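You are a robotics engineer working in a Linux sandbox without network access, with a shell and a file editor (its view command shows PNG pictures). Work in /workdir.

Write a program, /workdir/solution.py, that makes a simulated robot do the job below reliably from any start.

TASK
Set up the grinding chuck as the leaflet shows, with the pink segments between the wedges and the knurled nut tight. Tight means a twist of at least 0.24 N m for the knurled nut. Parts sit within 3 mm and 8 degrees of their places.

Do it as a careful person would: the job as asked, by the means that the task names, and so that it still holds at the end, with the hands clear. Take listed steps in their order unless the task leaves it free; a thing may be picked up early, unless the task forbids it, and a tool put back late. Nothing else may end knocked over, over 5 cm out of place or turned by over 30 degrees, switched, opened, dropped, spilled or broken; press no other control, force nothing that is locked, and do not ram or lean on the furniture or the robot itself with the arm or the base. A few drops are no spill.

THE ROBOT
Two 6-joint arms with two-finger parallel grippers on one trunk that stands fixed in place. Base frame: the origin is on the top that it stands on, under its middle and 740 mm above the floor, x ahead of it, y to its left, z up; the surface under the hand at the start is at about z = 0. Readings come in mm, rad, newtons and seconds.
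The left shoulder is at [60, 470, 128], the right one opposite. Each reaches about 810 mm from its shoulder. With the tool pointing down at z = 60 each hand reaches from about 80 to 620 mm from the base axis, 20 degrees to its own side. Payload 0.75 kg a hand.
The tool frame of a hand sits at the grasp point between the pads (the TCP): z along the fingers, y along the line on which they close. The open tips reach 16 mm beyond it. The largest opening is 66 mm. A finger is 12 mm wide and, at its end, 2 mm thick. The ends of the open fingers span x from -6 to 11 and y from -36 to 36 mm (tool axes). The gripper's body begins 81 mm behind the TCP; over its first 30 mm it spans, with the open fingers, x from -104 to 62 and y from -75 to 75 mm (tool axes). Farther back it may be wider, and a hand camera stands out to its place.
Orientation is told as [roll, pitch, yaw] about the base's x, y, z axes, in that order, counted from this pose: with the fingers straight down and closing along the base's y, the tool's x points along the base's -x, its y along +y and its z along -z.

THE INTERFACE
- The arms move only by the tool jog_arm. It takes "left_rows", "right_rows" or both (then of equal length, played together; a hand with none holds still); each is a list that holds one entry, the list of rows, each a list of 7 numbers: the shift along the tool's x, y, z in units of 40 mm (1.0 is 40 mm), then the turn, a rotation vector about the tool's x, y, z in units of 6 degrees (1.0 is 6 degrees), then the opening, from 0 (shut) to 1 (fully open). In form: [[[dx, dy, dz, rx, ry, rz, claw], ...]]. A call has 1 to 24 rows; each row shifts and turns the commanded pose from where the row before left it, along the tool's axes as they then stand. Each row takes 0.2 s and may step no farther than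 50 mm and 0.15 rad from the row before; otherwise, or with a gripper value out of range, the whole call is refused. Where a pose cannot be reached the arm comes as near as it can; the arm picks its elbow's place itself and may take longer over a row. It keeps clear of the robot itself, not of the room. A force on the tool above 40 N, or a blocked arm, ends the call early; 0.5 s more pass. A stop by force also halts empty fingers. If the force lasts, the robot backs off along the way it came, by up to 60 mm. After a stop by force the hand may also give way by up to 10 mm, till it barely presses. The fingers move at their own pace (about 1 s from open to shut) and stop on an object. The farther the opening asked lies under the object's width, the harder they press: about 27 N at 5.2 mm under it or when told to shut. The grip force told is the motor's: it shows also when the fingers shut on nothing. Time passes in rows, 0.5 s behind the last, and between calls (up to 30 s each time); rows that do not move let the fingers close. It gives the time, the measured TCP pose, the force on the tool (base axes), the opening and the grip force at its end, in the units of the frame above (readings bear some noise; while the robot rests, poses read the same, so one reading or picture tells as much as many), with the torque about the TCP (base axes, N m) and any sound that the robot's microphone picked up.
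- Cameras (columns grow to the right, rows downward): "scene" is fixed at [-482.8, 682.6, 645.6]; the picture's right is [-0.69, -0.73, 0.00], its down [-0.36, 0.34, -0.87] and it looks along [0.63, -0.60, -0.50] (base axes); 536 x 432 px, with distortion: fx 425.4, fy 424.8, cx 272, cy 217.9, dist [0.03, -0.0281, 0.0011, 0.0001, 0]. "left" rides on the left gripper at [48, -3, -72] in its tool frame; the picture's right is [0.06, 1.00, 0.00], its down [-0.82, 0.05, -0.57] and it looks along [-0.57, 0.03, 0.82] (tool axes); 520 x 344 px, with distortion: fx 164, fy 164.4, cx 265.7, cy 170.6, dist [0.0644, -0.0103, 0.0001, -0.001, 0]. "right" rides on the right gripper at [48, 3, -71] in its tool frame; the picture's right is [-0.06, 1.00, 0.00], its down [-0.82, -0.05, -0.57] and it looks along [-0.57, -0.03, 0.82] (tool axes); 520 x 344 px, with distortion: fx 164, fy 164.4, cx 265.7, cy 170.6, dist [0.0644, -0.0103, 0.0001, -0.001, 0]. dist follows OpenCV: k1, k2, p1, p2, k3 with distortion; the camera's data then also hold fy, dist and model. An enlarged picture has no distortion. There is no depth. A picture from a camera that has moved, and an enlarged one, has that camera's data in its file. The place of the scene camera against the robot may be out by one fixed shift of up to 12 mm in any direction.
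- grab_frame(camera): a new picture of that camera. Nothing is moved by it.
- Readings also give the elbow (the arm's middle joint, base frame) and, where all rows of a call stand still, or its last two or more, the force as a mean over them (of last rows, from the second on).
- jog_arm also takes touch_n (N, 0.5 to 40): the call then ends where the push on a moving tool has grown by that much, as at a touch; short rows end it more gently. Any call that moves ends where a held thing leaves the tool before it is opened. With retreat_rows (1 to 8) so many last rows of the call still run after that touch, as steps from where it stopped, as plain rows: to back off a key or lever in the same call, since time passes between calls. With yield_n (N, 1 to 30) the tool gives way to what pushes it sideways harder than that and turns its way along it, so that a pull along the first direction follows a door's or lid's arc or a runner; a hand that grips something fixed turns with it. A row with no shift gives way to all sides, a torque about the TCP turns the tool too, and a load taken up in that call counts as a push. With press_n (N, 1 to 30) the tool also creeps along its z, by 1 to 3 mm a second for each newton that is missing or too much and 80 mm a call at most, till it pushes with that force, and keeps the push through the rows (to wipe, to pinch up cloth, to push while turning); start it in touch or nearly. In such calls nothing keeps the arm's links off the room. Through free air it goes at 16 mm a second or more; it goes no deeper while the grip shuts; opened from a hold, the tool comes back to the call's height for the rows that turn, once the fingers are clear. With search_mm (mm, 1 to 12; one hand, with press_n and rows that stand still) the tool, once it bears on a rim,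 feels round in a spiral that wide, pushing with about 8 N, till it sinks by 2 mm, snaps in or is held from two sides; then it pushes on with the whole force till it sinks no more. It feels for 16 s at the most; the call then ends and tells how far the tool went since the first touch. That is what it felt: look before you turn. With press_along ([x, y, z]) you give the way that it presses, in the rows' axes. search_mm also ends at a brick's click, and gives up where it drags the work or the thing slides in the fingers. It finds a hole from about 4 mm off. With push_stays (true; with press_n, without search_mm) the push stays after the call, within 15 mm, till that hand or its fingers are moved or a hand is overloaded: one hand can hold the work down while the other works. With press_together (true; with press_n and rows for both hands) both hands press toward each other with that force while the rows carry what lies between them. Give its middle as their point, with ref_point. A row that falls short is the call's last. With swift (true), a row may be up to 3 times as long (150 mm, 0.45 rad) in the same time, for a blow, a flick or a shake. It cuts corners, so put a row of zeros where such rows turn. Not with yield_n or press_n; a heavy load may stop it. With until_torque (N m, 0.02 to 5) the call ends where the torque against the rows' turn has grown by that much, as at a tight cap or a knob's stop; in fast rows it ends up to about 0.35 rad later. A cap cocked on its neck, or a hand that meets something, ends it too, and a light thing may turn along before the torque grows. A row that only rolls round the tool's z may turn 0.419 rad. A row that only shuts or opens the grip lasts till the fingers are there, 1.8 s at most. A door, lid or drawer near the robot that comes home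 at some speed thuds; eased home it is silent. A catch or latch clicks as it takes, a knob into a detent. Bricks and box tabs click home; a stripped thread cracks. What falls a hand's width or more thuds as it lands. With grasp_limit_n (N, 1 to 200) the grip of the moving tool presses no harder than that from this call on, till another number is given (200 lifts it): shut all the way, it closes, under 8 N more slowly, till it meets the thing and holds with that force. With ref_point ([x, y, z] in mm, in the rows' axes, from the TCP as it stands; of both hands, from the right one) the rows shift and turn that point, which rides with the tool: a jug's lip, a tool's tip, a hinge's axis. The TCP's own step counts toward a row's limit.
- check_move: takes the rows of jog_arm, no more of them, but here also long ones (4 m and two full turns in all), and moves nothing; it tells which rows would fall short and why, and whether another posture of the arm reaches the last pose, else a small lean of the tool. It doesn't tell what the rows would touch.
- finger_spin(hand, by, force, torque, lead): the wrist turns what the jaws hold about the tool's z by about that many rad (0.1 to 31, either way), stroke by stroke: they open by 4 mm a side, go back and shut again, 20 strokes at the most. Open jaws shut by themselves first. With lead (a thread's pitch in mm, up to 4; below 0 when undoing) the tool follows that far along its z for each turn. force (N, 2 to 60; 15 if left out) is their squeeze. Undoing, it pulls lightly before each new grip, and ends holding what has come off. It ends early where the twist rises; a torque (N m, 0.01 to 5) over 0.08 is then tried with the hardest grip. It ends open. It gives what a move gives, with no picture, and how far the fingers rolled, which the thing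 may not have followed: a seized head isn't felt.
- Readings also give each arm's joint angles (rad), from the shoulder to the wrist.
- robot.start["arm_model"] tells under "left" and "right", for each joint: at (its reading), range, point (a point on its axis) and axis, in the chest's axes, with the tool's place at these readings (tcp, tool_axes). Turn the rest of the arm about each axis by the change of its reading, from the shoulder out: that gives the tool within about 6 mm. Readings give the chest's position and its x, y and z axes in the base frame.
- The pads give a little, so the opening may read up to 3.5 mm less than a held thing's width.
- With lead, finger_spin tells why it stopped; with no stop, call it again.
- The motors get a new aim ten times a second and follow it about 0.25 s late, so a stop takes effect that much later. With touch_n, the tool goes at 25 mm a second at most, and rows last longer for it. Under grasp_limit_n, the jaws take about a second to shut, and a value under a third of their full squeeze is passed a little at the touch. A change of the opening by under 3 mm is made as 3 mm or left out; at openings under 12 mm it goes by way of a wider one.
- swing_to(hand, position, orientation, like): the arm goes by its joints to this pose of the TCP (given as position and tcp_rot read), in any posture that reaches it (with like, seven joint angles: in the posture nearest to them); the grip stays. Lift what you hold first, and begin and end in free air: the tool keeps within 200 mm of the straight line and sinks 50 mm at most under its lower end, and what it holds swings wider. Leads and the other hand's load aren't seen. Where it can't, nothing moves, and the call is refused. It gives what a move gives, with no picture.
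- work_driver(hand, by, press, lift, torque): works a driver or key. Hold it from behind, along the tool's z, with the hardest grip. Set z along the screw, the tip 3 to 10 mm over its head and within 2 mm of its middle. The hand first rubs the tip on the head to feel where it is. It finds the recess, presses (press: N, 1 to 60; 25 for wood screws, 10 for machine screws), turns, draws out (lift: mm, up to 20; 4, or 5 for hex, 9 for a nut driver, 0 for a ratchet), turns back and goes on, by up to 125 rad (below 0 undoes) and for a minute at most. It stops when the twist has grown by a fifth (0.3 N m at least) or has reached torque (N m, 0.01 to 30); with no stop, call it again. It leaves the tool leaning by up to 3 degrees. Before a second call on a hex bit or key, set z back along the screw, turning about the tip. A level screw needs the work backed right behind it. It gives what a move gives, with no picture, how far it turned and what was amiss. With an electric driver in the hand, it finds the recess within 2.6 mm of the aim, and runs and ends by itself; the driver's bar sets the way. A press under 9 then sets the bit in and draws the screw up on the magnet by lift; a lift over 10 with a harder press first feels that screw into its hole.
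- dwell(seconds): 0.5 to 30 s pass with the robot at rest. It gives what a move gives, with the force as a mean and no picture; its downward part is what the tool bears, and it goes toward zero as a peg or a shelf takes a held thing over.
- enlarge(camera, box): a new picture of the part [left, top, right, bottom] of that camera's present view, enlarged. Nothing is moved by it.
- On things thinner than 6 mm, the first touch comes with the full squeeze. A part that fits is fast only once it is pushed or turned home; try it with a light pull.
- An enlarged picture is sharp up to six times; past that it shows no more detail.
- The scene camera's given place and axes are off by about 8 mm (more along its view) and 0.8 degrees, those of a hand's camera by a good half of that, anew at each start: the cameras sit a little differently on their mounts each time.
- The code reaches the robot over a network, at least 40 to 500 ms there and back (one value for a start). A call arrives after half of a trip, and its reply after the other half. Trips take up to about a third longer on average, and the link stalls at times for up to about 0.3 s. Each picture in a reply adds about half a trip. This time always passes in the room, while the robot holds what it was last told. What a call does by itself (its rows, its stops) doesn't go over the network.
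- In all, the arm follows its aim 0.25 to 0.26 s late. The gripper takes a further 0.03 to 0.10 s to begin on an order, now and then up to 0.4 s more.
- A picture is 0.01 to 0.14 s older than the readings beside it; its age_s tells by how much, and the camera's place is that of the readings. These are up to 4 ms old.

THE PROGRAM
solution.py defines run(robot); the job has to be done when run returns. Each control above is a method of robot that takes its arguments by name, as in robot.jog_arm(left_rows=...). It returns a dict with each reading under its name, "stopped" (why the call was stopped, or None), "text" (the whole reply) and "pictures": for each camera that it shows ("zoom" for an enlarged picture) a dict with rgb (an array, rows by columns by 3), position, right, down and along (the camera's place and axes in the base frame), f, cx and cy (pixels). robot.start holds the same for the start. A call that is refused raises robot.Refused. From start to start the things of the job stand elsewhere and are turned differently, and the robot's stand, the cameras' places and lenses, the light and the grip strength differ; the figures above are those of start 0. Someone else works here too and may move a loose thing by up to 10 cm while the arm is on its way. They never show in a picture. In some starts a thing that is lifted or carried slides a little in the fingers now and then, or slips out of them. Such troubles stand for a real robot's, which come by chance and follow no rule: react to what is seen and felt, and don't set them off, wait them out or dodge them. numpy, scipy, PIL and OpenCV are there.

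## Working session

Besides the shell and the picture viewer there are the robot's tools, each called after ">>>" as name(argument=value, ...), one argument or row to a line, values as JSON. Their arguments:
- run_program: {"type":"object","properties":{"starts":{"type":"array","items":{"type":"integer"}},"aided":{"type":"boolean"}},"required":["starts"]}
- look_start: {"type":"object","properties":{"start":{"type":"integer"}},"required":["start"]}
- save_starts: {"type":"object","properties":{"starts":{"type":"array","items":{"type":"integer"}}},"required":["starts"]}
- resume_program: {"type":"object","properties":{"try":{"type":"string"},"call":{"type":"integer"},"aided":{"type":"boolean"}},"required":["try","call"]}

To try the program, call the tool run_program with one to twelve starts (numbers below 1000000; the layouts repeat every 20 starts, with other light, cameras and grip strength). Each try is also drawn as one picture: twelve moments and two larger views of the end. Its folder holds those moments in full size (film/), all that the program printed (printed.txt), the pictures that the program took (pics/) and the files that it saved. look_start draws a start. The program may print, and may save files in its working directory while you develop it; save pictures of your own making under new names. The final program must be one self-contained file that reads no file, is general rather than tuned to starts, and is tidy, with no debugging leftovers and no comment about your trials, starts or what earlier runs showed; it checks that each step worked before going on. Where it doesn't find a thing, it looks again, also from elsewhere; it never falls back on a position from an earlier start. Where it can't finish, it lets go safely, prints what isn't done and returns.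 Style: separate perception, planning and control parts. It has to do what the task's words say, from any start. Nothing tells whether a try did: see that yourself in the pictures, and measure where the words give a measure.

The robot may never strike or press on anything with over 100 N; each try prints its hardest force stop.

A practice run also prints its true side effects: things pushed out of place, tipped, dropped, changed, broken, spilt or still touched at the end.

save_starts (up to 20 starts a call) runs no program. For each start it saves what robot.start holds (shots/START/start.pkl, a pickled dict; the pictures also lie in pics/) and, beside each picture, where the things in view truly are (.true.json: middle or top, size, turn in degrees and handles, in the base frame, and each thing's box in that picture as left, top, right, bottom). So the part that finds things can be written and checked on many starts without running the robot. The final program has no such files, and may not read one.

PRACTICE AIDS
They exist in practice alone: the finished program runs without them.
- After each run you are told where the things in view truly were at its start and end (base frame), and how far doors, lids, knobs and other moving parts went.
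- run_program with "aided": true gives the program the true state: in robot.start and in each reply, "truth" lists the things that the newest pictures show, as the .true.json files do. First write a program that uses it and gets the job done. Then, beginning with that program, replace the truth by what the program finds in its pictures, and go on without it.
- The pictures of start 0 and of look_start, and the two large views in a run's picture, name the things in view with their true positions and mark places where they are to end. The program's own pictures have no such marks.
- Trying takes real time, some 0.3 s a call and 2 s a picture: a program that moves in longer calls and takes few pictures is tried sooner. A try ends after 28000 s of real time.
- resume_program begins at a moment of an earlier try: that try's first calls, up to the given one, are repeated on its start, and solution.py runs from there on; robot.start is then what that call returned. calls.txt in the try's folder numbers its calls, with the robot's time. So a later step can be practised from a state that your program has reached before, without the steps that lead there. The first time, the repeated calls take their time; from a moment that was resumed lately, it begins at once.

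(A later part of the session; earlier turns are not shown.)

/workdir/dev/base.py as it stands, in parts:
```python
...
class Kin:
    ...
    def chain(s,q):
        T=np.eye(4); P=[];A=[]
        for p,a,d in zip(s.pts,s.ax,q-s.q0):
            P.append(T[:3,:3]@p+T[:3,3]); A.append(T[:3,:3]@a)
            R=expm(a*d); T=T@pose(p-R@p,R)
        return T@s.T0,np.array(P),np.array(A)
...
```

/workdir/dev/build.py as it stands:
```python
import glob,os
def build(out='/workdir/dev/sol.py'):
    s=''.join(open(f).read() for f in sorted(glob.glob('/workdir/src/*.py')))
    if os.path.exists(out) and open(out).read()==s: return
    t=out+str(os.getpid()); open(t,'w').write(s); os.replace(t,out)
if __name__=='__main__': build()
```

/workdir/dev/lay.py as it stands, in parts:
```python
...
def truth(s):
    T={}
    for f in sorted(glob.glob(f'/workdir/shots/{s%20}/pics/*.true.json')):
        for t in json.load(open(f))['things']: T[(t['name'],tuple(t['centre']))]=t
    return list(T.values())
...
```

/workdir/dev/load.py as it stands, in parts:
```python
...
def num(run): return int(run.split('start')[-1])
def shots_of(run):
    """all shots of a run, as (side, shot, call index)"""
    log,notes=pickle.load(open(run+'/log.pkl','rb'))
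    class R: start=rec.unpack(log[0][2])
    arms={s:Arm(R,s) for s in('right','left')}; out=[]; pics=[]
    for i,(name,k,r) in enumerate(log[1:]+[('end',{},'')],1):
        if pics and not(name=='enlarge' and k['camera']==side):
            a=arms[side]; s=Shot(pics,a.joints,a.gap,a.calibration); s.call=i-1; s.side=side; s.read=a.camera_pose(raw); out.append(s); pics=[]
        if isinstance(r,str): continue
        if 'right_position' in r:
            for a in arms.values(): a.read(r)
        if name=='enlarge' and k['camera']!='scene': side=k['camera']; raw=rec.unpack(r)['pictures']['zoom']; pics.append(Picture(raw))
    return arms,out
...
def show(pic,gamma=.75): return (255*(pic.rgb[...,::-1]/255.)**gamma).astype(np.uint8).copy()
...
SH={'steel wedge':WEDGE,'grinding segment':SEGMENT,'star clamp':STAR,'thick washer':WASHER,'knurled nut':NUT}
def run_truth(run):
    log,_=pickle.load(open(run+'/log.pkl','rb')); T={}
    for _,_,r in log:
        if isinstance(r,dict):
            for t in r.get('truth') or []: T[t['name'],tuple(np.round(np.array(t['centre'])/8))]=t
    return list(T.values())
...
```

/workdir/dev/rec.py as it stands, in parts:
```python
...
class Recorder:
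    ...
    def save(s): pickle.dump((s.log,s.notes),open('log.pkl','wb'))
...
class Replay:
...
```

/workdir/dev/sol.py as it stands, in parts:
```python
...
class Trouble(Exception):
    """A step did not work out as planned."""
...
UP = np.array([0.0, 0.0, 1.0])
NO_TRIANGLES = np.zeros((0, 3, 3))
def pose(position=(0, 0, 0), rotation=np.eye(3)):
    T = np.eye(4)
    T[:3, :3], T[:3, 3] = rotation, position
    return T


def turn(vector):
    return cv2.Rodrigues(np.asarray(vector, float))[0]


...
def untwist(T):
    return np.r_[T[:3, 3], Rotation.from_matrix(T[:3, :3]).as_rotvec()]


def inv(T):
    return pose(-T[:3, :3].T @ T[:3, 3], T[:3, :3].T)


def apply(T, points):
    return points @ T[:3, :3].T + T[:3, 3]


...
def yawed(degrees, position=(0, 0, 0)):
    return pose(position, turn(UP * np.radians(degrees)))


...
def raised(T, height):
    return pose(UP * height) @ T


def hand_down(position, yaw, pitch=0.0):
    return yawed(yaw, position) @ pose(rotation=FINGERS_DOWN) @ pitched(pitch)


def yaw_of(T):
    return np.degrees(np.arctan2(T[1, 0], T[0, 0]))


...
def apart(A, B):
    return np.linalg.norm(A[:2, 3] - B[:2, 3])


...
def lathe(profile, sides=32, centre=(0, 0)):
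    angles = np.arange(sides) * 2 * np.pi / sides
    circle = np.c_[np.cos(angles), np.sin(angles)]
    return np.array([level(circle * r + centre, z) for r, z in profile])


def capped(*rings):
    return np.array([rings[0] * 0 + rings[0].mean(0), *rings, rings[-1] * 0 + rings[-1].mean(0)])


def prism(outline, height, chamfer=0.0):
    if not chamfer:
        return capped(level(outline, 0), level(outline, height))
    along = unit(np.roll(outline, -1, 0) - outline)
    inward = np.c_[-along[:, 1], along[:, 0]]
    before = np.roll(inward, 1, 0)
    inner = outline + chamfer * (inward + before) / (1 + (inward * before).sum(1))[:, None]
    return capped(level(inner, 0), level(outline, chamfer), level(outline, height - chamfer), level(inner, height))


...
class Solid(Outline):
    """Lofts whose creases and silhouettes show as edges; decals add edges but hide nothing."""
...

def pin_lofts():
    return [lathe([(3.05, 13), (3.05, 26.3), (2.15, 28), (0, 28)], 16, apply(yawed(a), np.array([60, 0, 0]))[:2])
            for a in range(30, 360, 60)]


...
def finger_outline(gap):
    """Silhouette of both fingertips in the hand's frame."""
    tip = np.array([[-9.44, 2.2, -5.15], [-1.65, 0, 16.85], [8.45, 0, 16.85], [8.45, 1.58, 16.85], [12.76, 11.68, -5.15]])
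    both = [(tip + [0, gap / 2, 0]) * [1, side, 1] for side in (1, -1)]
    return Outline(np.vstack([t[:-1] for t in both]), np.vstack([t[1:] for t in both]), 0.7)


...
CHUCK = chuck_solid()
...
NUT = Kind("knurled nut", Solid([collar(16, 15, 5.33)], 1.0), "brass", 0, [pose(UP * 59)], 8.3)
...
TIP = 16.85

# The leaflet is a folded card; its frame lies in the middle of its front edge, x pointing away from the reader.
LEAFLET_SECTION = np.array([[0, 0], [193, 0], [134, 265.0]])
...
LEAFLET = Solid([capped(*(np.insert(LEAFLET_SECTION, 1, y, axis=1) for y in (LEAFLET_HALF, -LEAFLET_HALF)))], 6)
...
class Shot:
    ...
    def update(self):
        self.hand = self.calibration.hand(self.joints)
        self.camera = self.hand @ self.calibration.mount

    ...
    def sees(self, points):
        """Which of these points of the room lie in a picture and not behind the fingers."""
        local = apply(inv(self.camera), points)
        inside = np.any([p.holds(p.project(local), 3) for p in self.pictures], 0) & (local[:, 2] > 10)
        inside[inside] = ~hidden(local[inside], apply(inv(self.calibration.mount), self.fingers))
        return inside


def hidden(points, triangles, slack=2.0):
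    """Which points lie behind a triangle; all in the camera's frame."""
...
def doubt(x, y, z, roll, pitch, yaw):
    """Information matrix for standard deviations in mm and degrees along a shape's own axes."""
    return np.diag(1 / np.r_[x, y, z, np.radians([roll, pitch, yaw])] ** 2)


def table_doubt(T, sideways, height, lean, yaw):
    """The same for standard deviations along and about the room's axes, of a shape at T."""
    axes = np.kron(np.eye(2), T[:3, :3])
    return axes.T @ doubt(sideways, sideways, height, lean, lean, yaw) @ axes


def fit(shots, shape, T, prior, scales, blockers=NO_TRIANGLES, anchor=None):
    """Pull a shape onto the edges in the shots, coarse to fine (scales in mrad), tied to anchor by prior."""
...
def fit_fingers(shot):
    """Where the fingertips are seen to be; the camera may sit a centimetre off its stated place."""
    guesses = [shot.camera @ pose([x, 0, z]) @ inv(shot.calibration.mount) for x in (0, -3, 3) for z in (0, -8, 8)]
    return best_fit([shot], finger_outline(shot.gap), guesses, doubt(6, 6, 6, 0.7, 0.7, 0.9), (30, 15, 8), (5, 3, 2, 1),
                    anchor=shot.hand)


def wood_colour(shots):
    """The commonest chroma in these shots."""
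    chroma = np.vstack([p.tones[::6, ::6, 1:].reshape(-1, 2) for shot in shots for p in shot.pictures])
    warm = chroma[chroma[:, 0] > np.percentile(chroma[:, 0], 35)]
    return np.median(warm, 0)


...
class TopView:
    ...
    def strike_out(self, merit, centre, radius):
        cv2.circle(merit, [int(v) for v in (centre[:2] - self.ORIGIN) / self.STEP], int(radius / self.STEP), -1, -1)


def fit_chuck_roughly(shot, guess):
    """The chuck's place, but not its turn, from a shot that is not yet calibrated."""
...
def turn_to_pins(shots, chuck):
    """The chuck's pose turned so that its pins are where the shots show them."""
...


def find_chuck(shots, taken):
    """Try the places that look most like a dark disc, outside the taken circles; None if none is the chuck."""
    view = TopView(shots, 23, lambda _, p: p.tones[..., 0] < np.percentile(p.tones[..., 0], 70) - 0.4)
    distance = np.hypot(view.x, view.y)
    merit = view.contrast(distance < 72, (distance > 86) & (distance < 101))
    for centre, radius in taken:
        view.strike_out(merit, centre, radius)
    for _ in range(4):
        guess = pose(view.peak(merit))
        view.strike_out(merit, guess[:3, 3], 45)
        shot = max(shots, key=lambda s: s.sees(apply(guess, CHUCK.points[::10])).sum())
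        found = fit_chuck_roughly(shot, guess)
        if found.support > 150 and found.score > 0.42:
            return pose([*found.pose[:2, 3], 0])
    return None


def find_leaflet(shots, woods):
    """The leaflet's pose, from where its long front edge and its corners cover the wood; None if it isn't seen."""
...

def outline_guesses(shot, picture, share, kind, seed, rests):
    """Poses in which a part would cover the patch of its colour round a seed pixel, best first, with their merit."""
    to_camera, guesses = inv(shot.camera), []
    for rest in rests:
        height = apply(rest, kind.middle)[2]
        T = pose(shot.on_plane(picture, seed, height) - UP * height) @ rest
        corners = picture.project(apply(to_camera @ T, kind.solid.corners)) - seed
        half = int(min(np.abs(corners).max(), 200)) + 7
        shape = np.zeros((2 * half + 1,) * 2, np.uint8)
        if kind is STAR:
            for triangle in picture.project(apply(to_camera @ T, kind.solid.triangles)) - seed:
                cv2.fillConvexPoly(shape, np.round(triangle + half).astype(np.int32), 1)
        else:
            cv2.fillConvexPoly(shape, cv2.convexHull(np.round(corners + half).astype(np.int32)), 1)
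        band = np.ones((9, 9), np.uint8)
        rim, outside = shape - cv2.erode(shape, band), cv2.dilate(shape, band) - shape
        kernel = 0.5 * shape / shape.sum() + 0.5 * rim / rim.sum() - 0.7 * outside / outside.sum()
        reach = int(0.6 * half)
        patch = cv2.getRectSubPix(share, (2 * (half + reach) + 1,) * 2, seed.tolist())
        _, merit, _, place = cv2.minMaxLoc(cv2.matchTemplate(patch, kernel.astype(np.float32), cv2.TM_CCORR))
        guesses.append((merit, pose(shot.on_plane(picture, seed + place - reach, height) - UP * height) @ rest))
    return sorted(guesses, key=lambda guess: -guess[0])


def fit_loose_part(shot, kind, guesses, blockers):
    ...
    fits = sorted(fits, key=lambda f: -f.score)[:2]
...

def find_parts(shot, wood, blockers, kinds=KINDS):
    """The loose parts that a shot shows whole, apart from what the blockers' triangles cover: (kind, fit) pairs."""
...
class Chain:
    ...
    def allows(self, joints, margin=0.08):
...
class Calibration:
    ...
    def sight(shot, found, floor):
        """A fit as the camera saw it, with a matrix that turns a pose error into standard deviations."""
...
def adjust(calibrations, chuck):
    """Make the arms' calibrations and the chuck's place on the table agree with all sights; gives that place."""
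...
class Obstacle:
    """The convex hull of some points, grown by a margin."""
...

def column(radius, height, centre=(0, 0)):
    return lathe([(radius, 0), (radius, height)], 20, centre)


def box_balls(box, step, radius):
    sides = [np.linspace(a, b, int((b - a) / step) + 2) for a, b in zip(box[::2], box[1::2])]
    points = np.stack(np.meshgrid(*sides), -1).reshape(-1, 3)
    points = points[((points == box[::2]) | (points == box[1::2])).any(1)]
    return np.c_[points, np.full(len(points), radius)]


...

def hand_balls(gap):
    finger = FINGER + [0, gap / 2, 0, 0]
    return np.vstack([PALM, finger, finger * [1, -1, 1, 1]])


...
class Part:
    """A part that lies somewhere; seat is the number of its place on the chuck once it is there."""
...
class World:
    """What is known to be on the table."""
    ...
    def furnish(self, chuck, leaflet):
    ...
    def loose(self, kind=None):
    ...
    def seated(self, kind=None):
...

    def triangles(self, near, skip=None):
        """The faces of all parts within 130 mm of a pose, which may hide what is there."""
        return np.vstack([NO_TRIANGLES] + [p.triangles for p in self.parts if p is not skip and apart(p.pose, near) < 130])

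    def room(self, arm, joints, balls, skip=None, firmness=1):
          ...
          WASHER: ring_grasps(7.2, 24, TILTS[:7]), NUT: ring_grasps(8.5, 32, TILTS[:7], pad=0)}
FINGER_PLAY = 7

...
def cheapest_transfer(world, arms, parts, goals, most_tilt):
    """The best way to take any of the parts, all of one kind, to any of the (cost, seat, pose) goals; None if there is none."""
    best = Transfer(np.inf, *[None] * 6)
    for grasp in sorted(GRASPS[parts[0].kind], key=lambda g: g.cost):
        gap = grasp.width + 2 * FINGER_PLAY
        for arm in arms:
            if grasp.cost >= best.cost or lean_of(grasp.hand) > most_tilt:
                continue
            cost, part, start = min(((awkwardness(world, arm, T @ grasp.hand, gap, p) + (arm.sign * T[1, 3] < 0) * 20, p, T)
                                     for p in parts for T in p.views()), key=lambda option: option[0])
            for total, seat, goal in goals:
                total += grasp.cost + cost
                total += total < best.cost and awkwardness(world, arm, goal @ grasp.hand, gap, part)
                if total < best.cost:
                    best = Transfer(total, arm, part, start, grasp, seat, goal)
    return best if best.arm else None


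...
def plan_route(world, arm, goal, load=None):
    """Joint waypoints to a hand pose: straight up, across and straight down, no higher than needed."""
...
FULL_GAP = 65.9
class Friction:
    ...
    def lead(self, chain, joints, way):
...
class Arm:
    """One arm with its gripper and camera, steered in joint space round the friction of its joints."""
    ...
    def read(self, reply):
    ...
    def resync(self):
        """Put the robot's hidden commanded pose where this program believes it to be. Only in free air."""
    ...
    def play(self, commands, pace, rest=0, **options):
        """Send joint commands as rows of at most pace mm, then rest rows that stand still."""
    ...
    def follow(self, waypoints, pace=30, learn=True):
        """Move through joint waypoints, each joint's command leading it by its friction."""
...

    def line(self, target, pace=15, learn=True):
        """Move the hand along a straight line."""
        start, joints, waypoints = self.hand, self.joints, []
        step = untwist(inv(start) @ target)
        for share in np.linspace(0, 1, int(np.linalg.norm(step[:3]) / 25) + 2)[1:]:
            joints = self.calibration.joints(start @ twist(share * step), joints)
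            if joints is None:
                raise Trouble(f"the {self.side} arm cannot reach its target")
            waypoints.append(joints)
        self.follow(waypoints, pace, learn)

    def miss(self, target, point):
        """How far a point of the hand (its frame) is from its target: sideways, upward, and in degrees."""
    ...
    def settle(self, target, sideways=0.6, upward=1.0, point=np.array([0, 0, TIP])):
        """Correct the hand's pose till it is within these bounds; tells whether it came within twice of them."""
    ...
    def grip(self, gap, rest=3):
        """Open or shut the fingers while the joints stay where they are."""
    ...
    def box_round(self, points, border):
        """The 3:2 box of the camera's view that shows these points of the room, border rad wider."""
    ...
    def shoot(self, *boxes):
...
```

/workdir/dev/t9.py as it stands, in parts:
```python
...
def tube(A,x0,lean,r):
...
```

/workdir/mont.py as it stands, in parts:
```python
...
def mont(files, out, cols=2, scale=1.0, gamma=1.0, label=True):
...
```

```bash
cd /workdir; python3 - <<'E'
s=open('src/b_models.py').read()
s=s.replace('''def pin_lofts():''','''class Group(Solid):
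    """Several (solid, pose) pairs as one shape."""

    def __init__(self, members):
        for name in ("points", "triangles"):
            setattr(self, name, np.concatenate([apply(T, getattr(solid, name)) for solid, T in members]))
        for name in ("tangent", "normals"):
            setattr(self, name, np.concatenate([getattr(solid, name) @ T[:3, :3].T for solid, T in members]))
        for name in ("weight", "sharp"):
            setattr(self, name, np.concatenate([getattr(solid, name) for solid, _ in members]))


def pin_lofts():''')
s=s.replace('''# The leaflet is a folded card''','''# The robot's own post and the feet of its arms, as (radius, height) stacks and a leaning tube.
FEET = [(60, 470), (60, -470)]
ROBOT_LOFTS = [capped(*lathe([(20, 80), (20, 500)], 12) + np.array([4, -154])[:, None, None] * [1, 0, 0]),
               column(50, 54), column(32, 92), *(column(r, h, foot) for foot in FEET for r, h in ((108, 90), (49, 144)))]
ROBOT_FACES = Solid(ROBOT_LOFTS, 100).triangles

# The leaflet is a folded card''').replace("as (radius, height) stacks and a leaning tube","as the room that they take")
s=s.replace('''def prism(''','''def column(radius, height, centre=(0, 0)):
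    return capped(*lathe([(radius, 0), (radius, height)], 20, centre))


def prism(''')
open('src/b_models.py','w').write(s)
s=open('src/f_plan.py').read()
a=s.index("def column("); b=s.index("def box_balls"); s=s[:a]+s[b:]
a=s.index("BASES = "); b=s.index("def hand_balls"); s=s[:a]+"ROBOT = [Obstacle(loft, 4) for loft in ROBOT_LOFTS]\n\n\n"+s[b:]
s=s.replace("FINGER_PLAY = 7","PICK_PLAY, RELEASE_PLAY = 14, 10")
s=s.replace("        gap = grasp.width + 2 * FINGER_PLAY\n","")
s=s.replace("T @ grasp.hand, gap, p)","T @ grasp.hand, grasp.width + PICK_PLAY, p)").replace("goal @ grasp.hand, gap, part)","goal @ grasp.hand, grasp.width + RELEASE_PLAY, part)")
s=s.replace('''    def triangles(self, near, skip=None):
        """The faces of all parts within 130 mm of a pose, which may hide what is there."""
        return np.vstack([NO_TRIANGLES] + [p.triangles for p in self.parts if p is not skip and apart(p.pose, near) < 130])
''','''    def faces_near(self, T, skip=None):
        """The triangles of the parts that may hide what is at a pose."""
        return np.vstack([NO_TRIANGLES] + [p.triangles for p in self.parts if p is not skip and apart(p.pose, T) < 110])

    def known_faces(self):
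        return np.vstack([ROBOT_FACES, apply(self.leaflet, LEAFLET.triangles), apply(self.chuck, CHUCK.triangles),
                          *(p.triangles for p in self.parts)])

    def assembly(self):
        """The chuck with what is on it, in its own frame."""
        return Group([(CHUCK, pose())] + [(p.kind.solid, inv(self.chuck) @ p.pose) for p in self.seated()])
''')
open('src/f_plan.py','w').write(s)
s=open('src/g_arm.py').read()
s=s.replace('''    def line(self, target''','''    def go(self, target):
        """Move the hand by the shortest way of the joints. Only high above the table."""
        joints = self.calibration.joints(target)
        if not self.chain.allows(joints):
            raise Trouble(f"the {self.side} arm cannot reach its target")
        self.follow([joints])

    def relax(self):
        """Take the push out of the joints."""
        self.play([self.joints + self.friction.lead(self.chain, self.joints, 0)], 30, 1)

    def line(self, target''')
open('src/g_arm.py','w').write(s)
E
cat > src/h_look.py <<'E'


# ---------------------------------------------------------------------- control: looking around

SURVEY_TILES = ([90, 0, 285, 130], [245, 0, 440, 130])
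SURVEY_PLACES = ([(175, y) for y in (330, 230, 130, 30)],
                 [(x, y) for x, ys in ((250, (0, 90, 180, 270, 380)), (110, (280, 190, 100))) for y in ys])
# Yaw from the arm's heading, height, distance back from the axis, roll and pitch.
CHUCK_VIEWS = ((0, 170, 30, 0, 0), (-50, 115, 30, 8, 0), (-100, 150, 20, 0, 10), (-150, 115, 30, -8, 0),
               (-20, 115, 30, 0, -10), (50, 150, 30, 8, 0), (100, 115, 20, 0, 10), (150, 130, 30, -8, 0))


def survey_pose(arm, x, y):
    return hand_down([x, arm.sign * y, 250], -arm.sign * 90)


def parked_pose(arm):
    return survey_pose(arm, 200, 370)


def survey_shots(arm, places):
    shots = []
    for place in places:
        arm.go(survey_pose(arm, *place))
        shots.append(arm.shoot(*SURVEY_TILES))
    return shots


def sight_fingers(arm):
    """Tie the camera to the hand by looking at the fingertips."""
    calibration = arm.calibration
    for y, gap in itertools.product((330, 400, 260, 190), (30, FULL_GAP)):
        arm.go(survey_pose(arm, 175, y))
        arm.grip(gap)
        shot = arm.shoot(arm.box_round(apply(arm.hand, finger_outline(arm.gap).points), 0.1))
        found = fit_fingers(shot)
        if found.score > 0.8:
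            calibration.finger_sights.append(calibration.sight(shot, found, doubt(0.3, 0.3, 0.5, 0.2, 0.2, 0.2)))
        if len(calibration.finger_sights) == 2:
            break
    if not calibration.finger_sights:
        raise Trouble(f"the {arm.side} camera does not make out its fingers")
    adjust([calibration], pose())


def sight_chuck(arm, chuck):
    """Calibrate an arm by looking at the chuck from many sides; gives the chuck's pose as this arm sees it."""
    calibration, shots = arm.calibration, []
    heading = np.degrees(np.arctan2(*(chuck[:2, 3] - arm.chain.pivots[0, :2])[::-1]))
    for yaw, height, back, roll, pitch in CHUCK_VIEWS:
        views = [hand_down([*chuck[:2, 3], z], heading + yaw) @ pose([-back, 0, 0], turn(np.radians([roll, pitch, 0])))
                 for z in (height, 115)]
        for view in [T for T in views if arm.chain.allows(calibration.joints(T), 0.15)][:1]:
            arm.go(view)
            shot = arm.shoot([130, 0, 390, 173])
            found = fit_chuck_roughly(shot, chuck)
            if found.score > 0.5:
                shots.append(shot)
                calibration.chuck_sights.append(calibration.sight(shot, found, doubt(0.4, 0.4, 0.4, 0.15, 0.15, 30)))
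                chuck = adjust([calibration], chuck)
    if len(shots) < 5:
        raise Trouble(f"the {arm.side} camera does not make out the chuck")
    for shot in shots:
        shot.update()
    turned = turn_to_pins(shots[::2], chuck)
    chuck = turned @ yawed(60 * round(yaw_of(inv(turned) @ chuck) / 60))
    calibration.chuck_sights = [calibration.sight(shot, fit([shot], CHUCK, chuck, doubt(3, 3, 3, 1, 1, 2), (6, 3, 2, 1.5)),
                                                  doubt(0.25, 0.25, 0.25, 0.07, 0.07, 0.1)) for shot in shots]
    return chuck


class Lookout:
    """Keeps the world up to date with the hands' cameras."""

    def __init__(self, arms, world):
        self.arms, self.world, self.wood = arms, world, {}

    def prepare(self):
        """Calibrate both arms and find everything on the table."""
        for arm in self.arms:
            arm.line(hand_down([200, arm.sign * 380, 250], 0), 30)
            arm.go(parked_pose(arm))
            arm.resync()
        chuck, shots = None, []
        for count, arm in enumerate(self.arms, 1):
            sight_fingers(arm)
            own = survey_shots(arm, SURVEY_PLACES[0])
            self.wood[arm.calibration] = wood_colour(own)
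            chuck = sight_chuck(arm, self.seek_chuck(arm, own) if chuck is None else chuck)
            chuck = adjust([a.calibration for a in self.arms[:count]], chuck)
            arm.go(raised(arm.hand, 60) if arm.chain.allows(arm.calibration.joints(raised(arm.hand, 60))) else arm.hand)
            arm.go(parked_pose(arm))
            shots += own
        for shot in shots:
            shot.update()
        self.world.furnish(chuck, self.seek_leaflet(shots))
        for shot in shots:
            self.take_in(shot)

    def seek_chuck(self, arm, shots):
        for places in SURVEY_PLACES[1:] + ([],):
            chuck = find_chuck(shots)
            if chuck is not None:
                return chuck
            shots = survey_shots(arm, places)
        raise Trouble("the chuck is not to be seen")

    def seek_leaflet(self, shots):
        leaflet = find_leaflet(shots, self.wood)
        if leaflet is None:
            raise Trouble("the leaflet, which the hands must keep clear of, is not to be seen")
        return leaflet

    def take_in(self, shot):
        """Drop the loose parts that a shot should show but doesn't, and add those that are new in it."""
        world = self.world
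        for part in world.loose():
            found = fit_loose_part(shot, part.kind, [part.pose], world.faces_near(part.pose, part))
            if found.score < 0.3 and in_plain_view(shot, part.kind.solid, part.pose, world.faces_near(part.pose, part)):
                world.parts.remove(part)
        for kind, found in find_parts(shot, self.wood[shot.calibration], world.known_faces()):
            if all(apart(found.pose, p.pose) > 15 for p in world.loose()):
                world.parts.append(Part(kind, found.pose))
E
cat > src/i_hand.py <<'E'


# ---------------------------------------------------------------------- control: handling parts

class Handler:
    """Carries out one transfer."""

    def __init__(self, lookout, transfer):
        self.lookout, self.world, self.transfer = lookout, lookout.world, transfer
        self.arm, self.part, self.kind, self.grasp = transfer.arm, transfer.part, transfer.part.kind, transfer.grasp
        self.held = inv(self.grasp.hand)

    def close_box(self, T):
        return self.arm.box_round(apply(T, self.kind.solid.corners), 0.07)

    def see_part(self, shot, T):
        """The pose of the part that is to be picked, fitted from one near it."""
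        found = fit_loose_part(shot, self.kind, [T], self.world.faces_near(T, self.part))
        if found.score < 0.38:
            self.world.parts.remove(self.part)
            raise Trouble(f"the {self.kind.name} is not where it was")
        return found.pose

    def see_held(self, shot):
        """Find how the part sits between the fingers."""
        T = shot.hand @ self.held
        axes = np.kron(np.eye(2), self.held[:3, :3])
        prior = axes.T @ doubt(4, 0.7, 4, 1.5, 6, 2) @ axes
        found = fit([shot], self.kind.solid, T, prior, (25, 12, 6, 3, 2), self.world.faces_near(T))
        if found.score < 0.35:
            raise Trouble(f"the {self.kind.name} is not between the fingers as it should be")
        self.held = inv(shot.hand) @ found.pose

    def see_chuck(self, shot, T):
        """The chuck's pose as the arm has to take it in its present posture, with the part at T in the way."""
        found = fit([shot], self.world.assembly(), self.world.chuck, doubt(1.5, 1.5, 1.5, 0.3, 0.3, 0.5), (10, 5, 3, 2),
                    apply(T, self.kind.solid.triangles))
        return found.pose if found.score > 0.35 else self.world.chuck

    def pick(self):
        arm, T = self.arm, self.transfer.start
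        arm.grip(self.grasp.width + PICK_PLAY)
        hand = T @ self.grasp.hand
        arm.follow(plan_route(self.world, arm, raised(hand, max(45, 100 - hand[2, 3]))))
        T = self.see_part(arm.shoot(self.close_box(T)), T)
        hand = T @ self.grasp.hand
        arm.line(raised(hand, apply(T, self.kind.solid.corners)[:, 2].max() + 12 - apply(hand, UP * TIP)[2]))
        T = self.see_part(arm.shoot(self.close_box(T)), T)
        hand = T @ self.grasp.hand
        above = raised(hand, arm.miss(hand, UP * TIP)[1])
        arm.settle(above, 1.2, 3)
        arm.line(raised(hand, 5), 10)
        arm.line(hand, 10)
        arm.settle(hand, 1.0, 1.2)
        arm.relax()
        arm.grip(0)
        if not -4.5 < arm.gap - self.grasp.width < 2.5:
            raise Trouble(f"the fingers did not close on the {self.kind.name}")
        self.held = inv(arm.hand) @ T
        self.held[1, 3] = inv(self.grasp.hand)[1, 3]
        self.world.parts.remove(self.part)
        arm.line(raised(arm.hand, 25), 10)
        self.see_held(arm.shoot(self.close_box(arm.hand @ self.held)))

    def aim(self):
        """Look at part and chuck; gives the hand pose that puts the part at its goal."""
        arm, goal = self.arm, self.transfer.goal
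        boxes = [self.close_box(arm.hand @ self.held)]
        if self.transfer.seat is not None:
            boxes.append(arm.box_round(apply(self.world.chuck, CHUCK.corners), 0.03))
        shot = arm.shoot(*boxes)
        self.see_held(shot)
        if self.transfer.seat is not None:
            goal = self.see_chuck(shot, shot.hand @ self.held) @ inv(self.world.chuck) @ goal
        return goal @ inv(self.held)

    def line_up(self, height):
        """Bring the part to this height straight above its goal; gives the hand pose for the goal itself."""
        for _ in range(4):
            target = self.aim()
            aside, above, turned = self.arm.miss(raised(target, height), self.held[:3, 3])
            if aside < 0.8 and abs(above) < 2.5 and turned < 1.0:
                break
            self.arm.settle(raised(target, height), 0.6, 2, self.held[:3, 3])
        return target

    def lower(self, target, overshoot):
        """Go straight down in short steps till the part is there or stops; gives the height that is left."""
        arm = self.arm
        height = arm.miss(target, self.held[:3, 3])[1]
        for goal in np.linspace(height, -overshoot, int((height + overshoot) / 5) + 2)[1:]:
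            arm.line(raised(target, goal), 8, learn=False)
            height = arm.miss(target, self.held[:3, 3])[1]
            if height > goal + 6:
                break
        return height

    def let_go(self):
        self.arm.relax()
        self.arm.grip(self.arm.gap + RELEASE_PLAY)
        self.arm.line(raised(self.arm.hand, 45), 12)

    def place(self):
        arm, seat, goal = self.arm, self.transfer.seat, self.transfer.goal
        hover = 12 if seat is None else self.kind.entry + 9
        load = apply(self.held, self.kind.solid.points[::4])
        arm.follow(plan_route(self.world, arm, raised(goal @ inv(self.held), hover), load))
        for _ in range(4):
            target = self.line_up(hover)
            self.lower(raised(target, self.kind.entry * (self.kind is NUT)), 2.5)
            left = arm.miss(self.aim(), self.held[:3, 3])[1]
            if left < (4 if self.kind is not NUT else self.kind.entry + 1):
                break
            arm.line(raised(target, hover), 10)
        else:
            raise Trouble(f"the {self.kind.name} does not go into its place")
        if self.kind is NUT:
            self.screw_down()
        self.let_go()
        shot = arm.shoot(self.close_box(goal), arm.box_round(apply(self.world.chuck, CHUCK.corners), 0.03))
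        chuck = self.see_chuck(shot, goal)
        T = chuck @ inv(self.world.chuck) @ goal
        blockers = np.vstack([apply(chuck, self.world.assembly().triangles)])
        found = fit([shot], self.kind.solid, T, table_doubt(T, 3, 4, 4, 4), (15, 8, 4, 2), blockers)
        self.check = (found.score, untwist(inv(T) @ found.pose))
        self.world.parts.append(Part(self.kind, goal, seat))

    def screw_down(self):
        for _ in range(4):
            reply = self.arm.read(self.arm.robot.finger_spin(hand=self.arm.side, by=20, force=15, torque=0.35, lead=1.5))
            print(reply["text"])
        self.arm.command = self.arm.joints + self.arm.friction.lead(self.arm.chain, self.arm.joints, 0)
E
python3 - <<'E'
s=open('/workdir/src/d_find.py').read()
s=s.replace('''def find_chuck(shots, taken):
    """Try the places that look most like a dark disc, outside the taken circles; None if none is the chuck."""''','''def find_chuck(shots):
    """Try the places that look most like a dark disc, apart from the robot; None if none is the chuck."""''')
s=s.replace("for centre, radius in taken:\n        view.strike_out(merit, centre, radius)","for centre, radius in [((0, 0), 110)] + [(foot, 170) for foot in FEET]:\n        view.strike_out(merit, np.array(centre), radius)")
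s=s.replace('''def outline_guesses(''','''def in_plain_view(shot, solid, T, blockers):
    """Whether a shot would show a solid at this pose whole, near enough and from above."""
    ray = T[:3, 3] - shot.camera[:3, 3]
    corners = apply(T, solid.corners)
    shown = shot.sees(corners) & ~hidden(apply(inv(shot.camera), corners), apply(inv(shot.camera), blockers))
    return shown.mean() > 0.85 and np.linalg.norm(ray[:2]) < -ray[2]


def outline_guesses(''')
open('/workdir/src/d_find.py','w').write(s)
E
cat > dev/x2.py <<'E'
"""prepare() only, recorded; leaflet and parts are done offline."""
from sol import *
def run(r):
    arms=[Arm(r,s) for s in('right','left')]; w=World(); L=Lookout(arms,w)
    def stop(shots): raise StopIteration
    L.seek_leaflet=stop
    try: L.prepare()
    except StopIteration: print('ok',r.now)
E
cat > solution.py <<'E'
import sys; sys.path.insert(0,'/workdir/dev')
import rec, x2
def run(robot):
    r=rec.Recorder(robot)
    try: x2.run(r)
    finally: r.save()
E
python3 dev/build.py; cd dev; python3 -c "import sol"
```

```text
(no output)
```

>>> run_program(
  starts=[40,48,42,51,44,57],
  aided=true,
)

```text
start 40: the program ran to its end; ended at 119 s after 79 calls; force stops 0; side effects: none; picture: runs/011_start40/film.png
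truly, at the start (base frame, mm): steel wedge middle [3.0, -108.0, 11.0], turned 8.0 degrees; grinding segment middle [169.0, 212.0, 32.0], turned -5.0 degrees; steel wedge middle [0.0, -244.0, 11.0], turned 33.0 degrees; grinding segment middle [171.0, 145.0, 32.0], turned 30.0 degrees; steel wedge middle [62.0, -207.0, 11.0], turned 2.0 degrees; grinding segment middle [14.0, 334.0, 32.0], turned -24.0 degrees; steel wedge middle [138.0, -119.0, 11.0], turned -20.0 degrees; grinding segment middle [75.0, 155.0, 32.0], turned 63.0 degrees; steel wedge middle [12.0, -163.0, 11.0], turned 6.0 degrees; grinding segment middle [6.0, 172.0, 32.0], turned -8.0 degrees; steel wedge middle [52.0, -283.0, 11.0], turned -43.0 degrees; grinding segment middle [75.0, 259.0, 32.0], turned 155.0 degrees; star clamp middle [279.0, 314.0, 8.0], turned -19.0 degrees; thick washer middle [210.0, -120.0, 4.0], turned 77.0 degrees; knurled nut middle [201.0, -247.0, 8.0], turned -118.0 degrees; leaflet middle [375.0, -31.0, 133.0], turned -92.0 degrees
truly, at the end (base frame, mm): steel wedge middle [3.0, -108.0, 11.0], turned 8.0 degrees; grinding segment middle [169.0, 212.0, 32.0], turned -5.0 degrees; steel wedge middle [0.0, -244.0, 11.0], turned 33.0 degrees; grinding segment middle [171.0, 145.0, 32.0], turned 30.0 degrees; steel wedge middle [62.0, -207.0, 11.0], turned 2.0 degrees; grinding segment middle [14.0, 334.0, 32.0], turned -24.0 degrees; steel wedge middle [138.0, -119.0, 11.0], turned -20.0 degrees; grinding segment middle [75.0, 155.0, 32.0], turned 63.0 degrees; steel wedge middle [12.0, -163.0, 11.0], turned 6.0 degrees; grinding segment middle [6.0, 172.0, 32.0], turned -8.0 degrees; steel wedge middle [52.0, -283.0, 11.0], turned -43.0 degrees; grinding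 segment middle [75.0, 259.0, 32.0], turned 155.0 degrees; star clamp middle [279.0, 314.0, 8.0], turned -19.0 degrees; thick washer middle [210.0, -120.0, 4.0], turned 77.0 degrees; knurled nut middle [201.0, -247.0, 8.0], turned -118.0 degrees; leaflet middle [375.0, -31.0, 133.0], turned -92.0 degrees
ok 118.6

start 48: the program ran to its end; ended at 118 s after 79 calls; force stops 0; side effects: none; picture: runs/011_start48/film.png
truly, at the start (base frame, mm): steel wedge middle [38.0, -181.0, 11.0], turned 157.0 degrees; grinding segment middle [-10.0, 97.0, 32.0], turned -165.0 degrees; steel wedge middle [71.0, -249.0, 11.0], turned -9.0 degrees; grinding segment middle [146.0, 113.0, 32.0], turned -4.0 degrees; steel wedge middle [189.0, -350.0, 11.0], turned -17.0 degrees; grinding segment middle [36.0, 171.0, 32.0], turned 21.0 degrees; steel wedge middle [95.0, -178.0, 11.0], turned -15.0 degrees; grinding segment middle [64.0, 95.0, 32.0], turned -36.0 degrees; steel wedge middle [236.0, -181.0, 11.0], turned -14.0 degrees; grinding segment middle [191.0, 85.0, 32.0], turned 7.0 degrees; steel wedge middle [65.0, -315.0, 11.0], turned 26.0 degrees; grinding segment middle [136.0, 233.0, 32.0], turned 0.0 degrees; star clamp middle [228.0, 302.0, 8.0], turned -95.0 degrees; thick washer middle [129.0, -338.0, 4.0], turned -64.0 degrees; knurled nut middle [184.0, -247.0, 8.0], turned -73.0 degrees; leaflet middle [372.0, -67.0, 133.0], turned -88.0 degrees
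truly, at the end (base frame, mm): steel wedge middle [38.0, -181.0, 11.0], turned 157.0 degrees; grinding segment middle [-10.0, 97.0, 32.0], turned -165.0 degrees; steel wedge middle [71.0, -249.0, 11.0], turned -9.0 degrees; grinding segment middle [146.0, 113.0, 32.0], turned -4.0 degrees; steel wedge middle [189.0, -350.0, 11.0], turned -17.0 degrees; grinding segment middle [36.0, 171.0, 32.0], turned 21.0 degrees; steel wedge middle [95.0, -178.0, 11.0], turned -15.0 degrees; grinding segment middle [64.0, 95.0, 32.0], turned -36.0 degrees; steel wedge middle [236.0, -181.0, 11.0], turned -14.0 degrees; grinding segment middle [191.0, 85.0, 32.0], turned 7.0 degrees; steel wedge middle [65.0, -315.0, 11.0], turned 26.0 degrees; grinding segment middle [136.0, 233.0, 32.0], turned 0.0 degrees; star clamp middle [228.0, 302.0, 8.0], turned -95.0 degrees; thick washer middle [129.0, -338.0, 4.0], turned -64.0 degrees; knurled nut middle [184.0, -247.0, 8.0], turned -73.0 degrees; leaflet middle [372.0, -67.0, 133.0], turned -88.0 degrees
ok 117.7

start 42: the program ran to its end; ended at 153 s after 82 calls; force stops 0; side effects: none; picture: runs/011_start42/film.png
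truly, at the start (base frame, mm): steel wedge middle [31.0, -162.0, 11.0], turned -7.0 degrees; grinding segment middle [27.0, 138.0, 32.0], turned 28.0 degrees; steel wedge middle [82.0, -206.0, 11.0], turned -16.0 degrees; grinding segment middle [23.0, 206.0, 32.0], turned -9.0 degrees; steel wedge middle [86.0, -261.0, 11.0], turned 3.0 degrees; grinding segment middle [48.0, 339.0, 32.0], turned -15.0 degrees; steel wedge middle [203.0, -129.0, 11.0], turned -22.0 degrees; grinding segment middle [215.0, 147.0, 32.0], turned -35.0 degrees; steel wedge middle [130.0, -230.0, 11.0], turned -33.0 degrees; grinding segment middle [161.0, 191.0, 32.0], turned -20.0 degrees; steel wedge middle [112.0, -318.0, 11.0], turned -27.0 degrees; grinding segment middle [139.0, 259.0, 32.0], turned -82.0 degrees; star clamp middle [257.0, 308.0, 8.0], turned 161.0 degrees; thick washer middle [139.0, -129.0, 4.0], turned -36.0 degrees; knurled nut middle [213.0, -241.0, 8.0], turned -69.0 degrees; leaflet middle [376.0, -49.0, 133.0], turned -87.0 degrees
truly, at the end (base frame, mm): steel wedge middle [31.0, -162.0, 11.0], turned -7.0 degrees; grinding segment middle [27.0, 138.0, 32.0], turned 28.0 degrees; steel wedge middle [82.0, -206.0, 11.0], turned -16.0 degrees; grinding segment middle [23.0, 206.0, 32.0], turned -9.0 degrees; steel wedge middle [86.0, -261.0, 11.0], turned 3.0 degrees; grinding segment middle [48.0, 339.0, 32.0], turned -15.0 degrees; steel wedge middle [203.0, -129.0, 11.0], turned -22.0 degrees; grinding segment middle [215.0, 147.0, 32.0], turned -35.0 degrees; steel wedge middle [130.0, -230.0, 11.0], turned -33.0 degrees; grinding segment middle [161.0, 191.0, 32.0], turned -20.0 degrees; steel wedge middle [112.0, -318.0, 11.0], turned -27.0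 degrees; grinding segment middle [139.0, 259.0, 32.0], turned -82.0 degrees; star clamp middle [257.0, 308.0, 8.0], turned 161.0 degrees; thick washer middle [139.0, -129.0, 4.0], turned -36.0 degrees; knurled nut middle [213.0, -241.0, 8.0], turned -69.0 degrees; leaflet middle [376.0, -49.0, 133.0], turned -87.0 degrees
ok 152.7

start 51: the program ran to its end; ended at 122 s after 85 calls; force stops 0; side effects: none; picture: runs/011_start51/film.png
truly, at the start (base frame, mm): steel wedge middle [27.0, -133.0, 11.0], turned 3.0 degrees; grinding segment middle [23.0, 87.0, 32.0], turned -20.0 degrees; steel wedge middle [7.0, -245.0, 11.0], turned 142.0 degrees; grinding segment middle [176.0, 186.0, 32.0], turned -66.0 degrees; steel wedge middle [-12.0, -160.0, 11.0], turned 8.0 degrees; grinding segment middle [41.0, 343.0, 32.0], turned -24.0 degrees; steel wedge middle [77.0, -153.0, 11.0], turned 22.0 degrees; grinding segment middle [97.0, 174.0, 32.0], turned -4.0 degrees; steel wedge middle [260.0, -235.0, 11.0], turned -40.0 degrees; grinding segment middle [35.0, 174.0, 32.0], turned 5.0 degrees; steel wedge middle [99.0, -238.0, 11.0], turned 12.0 degrees; grinding segment middle [14.0, 261.0, 32.0], turned 40.0 degrees; star clamp middle [257.0, 308.0, 8.0], turned -14.0 degrees; thick washer middle [155.0, 136.0, 4.0], turned 113.0 degrees; knurled nut middle [208.0, -200.0, 8.0], turned 12.0 degrees; leaflet middle [394.0, 0.0, 133.0], turned -90.0 degrees
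truly, at the end (base frame, mm): steel wedge middle [27.0, -133.0, 11.0], turned 3.0 degrees; grinding segment middle [23.0, 87.0, 32.0], turned -20.0 degrees; steel wedge middle [7.0, -245.0, 11.0], turned 142.0 degrees; grinding segment middle [176.0, 186.0, 32.0], turned -66.0 degrees; steel wedge middle [-12.0, -160.0, 11.0], turned 8.0 degrees; grinding segment middle [41.0, 343.0, 32.0], turned -24.0 degrees; steel wedge middle [77.0, -153.0, 11.0], turned 22.0 degrees; grinding segment middle [97.0, 174.0, 32.0], turned -4.0 degrees; steel wedge middle [260.0, -235.0, 11.0], turned -40.0 degrees; grinding segment middle [35.0, 174.0, 32.0], turned 5.0 degrees; steel wedge middle [99.0, -238.0, 11.0], turned 12.0 degrees; grinding segment middle [14.0, 261.0, 32.0], turned 40.0 degrees; star clamp middle [257.0, 308.0, 8.0], turned -14.0 degrees; thick washer middle [155.0, 136.0, 4.0], turned 113.0 degrees; knurled nut middle [208.0, -200.0, 8.0], turned 12.0 degrees; chuck body middle [165.0, 0.0, 34.0], turned -90.0 degrees
ok 121.9

start 44: the program ran to its end; ended at 128 s after 91 calls; force stops 0; side effects: none; picture: runs/011_start44/film.png
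truly, at the start (base frame, mm): steel wedge middle [165.0, -215.0, 11.0], turned 0.0 degrees; grinding segment middle [41.0, 147.0, 32.0], turned 115.0 degrees; steel wedge middle [63.0, -181.0, 11.0], turned -2.0 degrees; grinding segment middle [11.0, 257.0, 32.0], turned -3.0 degrees; steel wedge middle [-1.0, -192.0, 11.0], turned 35.0 degrees; grinding segment middle [67.0, 331.0, 10.0], turned 135.0 degrees; steel wedge middle [226.0, -190.0, 11.0], turned -21.0 degrees; grinding segment middle [164.0, 218.0, 32.0], turned -26.0 degrees; steel wedge middle [124.0, -231.0, 11.0], turned -20.0 degrees; grinding segment middle [77.0, 242.0, 32.0], turned -35.0 degrees; steel wedge middle [31.0, -291.0, 11.0], turned -129.0 degrees; grinding segment middle [138.0, 305.0, 32.0], turned -9.0 degrees; star clamp middle [245.0, 376.0, 8.0], turned -103.0 degrees; thick washer middle [133.0, 143.0, 4.0], turned 27.0 degrees; knurled nut middle [226.0, -276.0, 8.0], turned -2.0 degrees
truly, at the end (base frame, mm): steel wedge middle [165.0, -215.0, 11.0], turned 0.0 degrees; grinding segment middle [41.0, 147.0, 32.0], turned 115.0 degrees; steel wedge middle [63.0, -181.0, 11.0], turned -2.0 degrees; grinding segment middle [11.0, 257.0, 32.0], turned -3.0 degrees; steel wedge middle [-1.0, -192.0, 11.0], turned 35.0 degrees; grinding segment middle [67.0, 331.0, 10.0], turned 135.0 degrees; steel wedge middle [226.0, -190.0, 11.0], turned -21.0 degrees; grinding segment middle [164.0, 218.0, 32.0], turned -26.0 degrees; steel wedge middle [124.0, -231.0, 11.0], turned -20.0 degrees; grinding segment middle [77.0, 242.0, 32.0], turned -35.0 degrees; steel wedge middle [31.0, -291.0, 11.0], turned -129.0 degrees; grinding segment middle [138.0, 305.0, 32.0], turned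 -9.0 degrees; star clamp middle [245.0, 376.0, 8.0], turned -103.0 degrees; thick washer middle [133.0, 143.0, 4.0], turned 27.0 degrees; knurled nut middle [226.0, -276.0, 8.0], turned -2.0 degrees; leaflet middle [363.0, -74.0, 133.0], turned -90.0 degrees
ok 128.4

start 57: the program ran to its end; ended at 140 s after 79 calls; force stops 0; side effects: none; picture: runs/011_start57/film.png
truly, at the start (base frame, mm): steel wedge middle [52.0, -82.0, 11.0], turned -37.0 degrees; grinding segment middle [14.0, 82.0, 32.0], turned -10.0 degrees; steel wedge middle [189.0, -259.0, 11.0], turned -25.0 degrees; grinding segment middle [24.0, 172.0, 32.0], turned 21.0 degrees; steel wedge middle [45.0, -297.0, 11.0], turned -178.0 degrees; grinding segment middle [35.0, 254.0, 32.0], turned -25.0 degrees; steel wedge middle [220.0, -141.0, 11.0], turned -78.0 degrees; grinding segment middle [97.0, 124.0, 32.0], turned -23.0 degrees; steel wedge middle [80.0, -211.0, 11.0], turned -11.0 degrees; grinding segment middle [98.0, 200.0, 32.0], turned 3.0 degrees; steel wedge middle [33.0, -207.0, 11.0], turned -5.0 degrees; grinding segment middle [23.0, 328.0, 32.0], turned -8.0 degrees; star clamp middle [201.0, 213.0, 8.0], turned -92.0 degrees; thick washer middle [310.0, -286.0, 4.0], turned -127.0 degrees; knurled nut middle [245.0, -260.0, 8.0], turned -86.0 degrees; leaflet middle [390.0, 18.0, 133.0], turned -89.0 degrees
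truly, at the end (base frame, mm): steel wedge middle [52.0, -82.0, 11.0], turned -37.0 degrees; grinding segment middle [14.0, 82.0, 32.0], turned -10.0 degrees; steel wedge middle [189.0, -259.0, 11.0], turned -25.0 degrees; grinding segment middle [24.0, 172.0, 32.0], turned 21.0 degrees; steel wedge middle [45.0, -297.0, 11.0], turned -178.0 degrees; grinding segment middle [35.0, 254.0, 32.0], turned -25.0 degrees; steel wedge middle [220.0, -141.0, 11.0], turned -78.0 degrees; grinding segment middle [97.0, 124.0, 32.0], turned -23.0 degrees; steel wedge middle [80.0, -211.0, 11.0], turned -11.0 degrees; grinding segment middle [98.0, 200.0, 32.0], turned 3.0 degrees; steel wedge middle [33.0, -207.0, 11.0], turned -5.0 degrees; grinding segment middle [23.0, 328.0, 32.0], turned -8.0 degrees; star clamp middle [201.0, 213.0, 8.0], turned -92.0 degrees; thick washer middle [310.0, -286.0, 4.0], turned -127.0 degrees; knurled nut middle [245.0, -260.0, 8.0], turned -86.0 degrees; leaflet middle [390.0, 18.0, 133.0], turned -89.0 degrees
ok 139.7
```

```bash
cd /workdir; python3 - <<'E'
import sys; sys.path.insert(0,'dev')
from load import *
for s in range(20):
    o=[t for t in lay.truth(s) if t['name'] in SH and (t['tilt'] or t['foot_top_z'][0]>1)]
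    if o: print(s,o)
E
cat > dev/load2.py <<'E'
from load import *
def replay_prepare(run):
    f=f'/workdir/dev/prep_{run.split("/")[-1]}.pkl'
    r=rec.Replay(run+'/log.pkl'); arms=[Arm(r,s) for s in('right','left')]; w=World(); L=Lookout(arms,w); got={}
    def stop(shots): got['shots']=shots; raise StopIteration
    L.seek_leaflet=stop; old=sol.adjust
    def adj(c,C): got['chuck']=old(c,C); return got['chuck']
    sol.adjust=adj
    try: L.prepare()
    except StopIteration: pass
    sol.adjust=old
    T=run_truth(run); ch=[t for t in T if t['name']=='chuck body'][0]; C=got['chuck']; W=pose([*(C[:2,3]-ch['centre'][:2]),0])
    for a in arms: a.robot=None
    out=(arms,L.wood,got['shots'],C,[(t['name'],W@yawed(t['yaw'],[*t['centre'][:2],0]),t) for t in T])
    pickle.dump(out,open(f,'wb')); return out
def prep(run):
    import os
    f=f'/workdir/dev/prep_{run.split("/")[-1]}.pkl'
    return pickle.load(open(f,'rb')) if os.path.exists(f) else replay_prepare(run)
R11=sorted(glob.glob('/workdir/runs/011*'))
if __name__=='__main__':
    ims=[]
    for run in R11:
        t=time.time(); arms,wood,S,C,T=prep(run); print(run,C[:2,3],yaw_of(C),[t['centre'] for n,_,t in T if n=='chuck body'],time.time()-t)
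        if num(run)==44: ims=[show(p) for s in S for p in s.pictures]
    mont(ims,'v/a.png',4,.75)
E
timeout 500 python3 dev/load2.py
```

```text
4 [{'name': 'grinding segment', 'centre': [67.0, 331.0, 10.0], 'size': [20.0, 41.0, 64.0], 'yaw': 135.0, 'tilt': 90, 'foot_top_z': [0.0, 21.0], 'box': [157, 208, 180, 220]}]
/workdir/runs/011_start40 [162.09   1.66] 0.4012678126818932 [[165.0, 0.0, 34.0]] 5.903897762298584
/workdir/runs/011_start42 [168.94   0.85] -0.5147588055149277 [[165.0, 0.0, 34.0]] 5.456239461898804
/workdir/runs/011_start44 [162.61  -0.77] -0.5022787666524368 [[165.0, 0.0, 34.0]] 9.347257375717163
/workdir/runs/011_start48 [162.62 -46.49] 0.09612213989744776 [[165.0, -50.0, 34.0]] 4.968057632446289
/workdir/runs/011_start51 [159.67   1.61] 0.36007037076311266 [[165.0, 0.0, 34.0]] 5.21775484085083
/workdir/runs/011_start57 [163.61  -0.51] 0.22537927800251276 [[165.0, 0.0, 34.0]] 5.384837627410889
```

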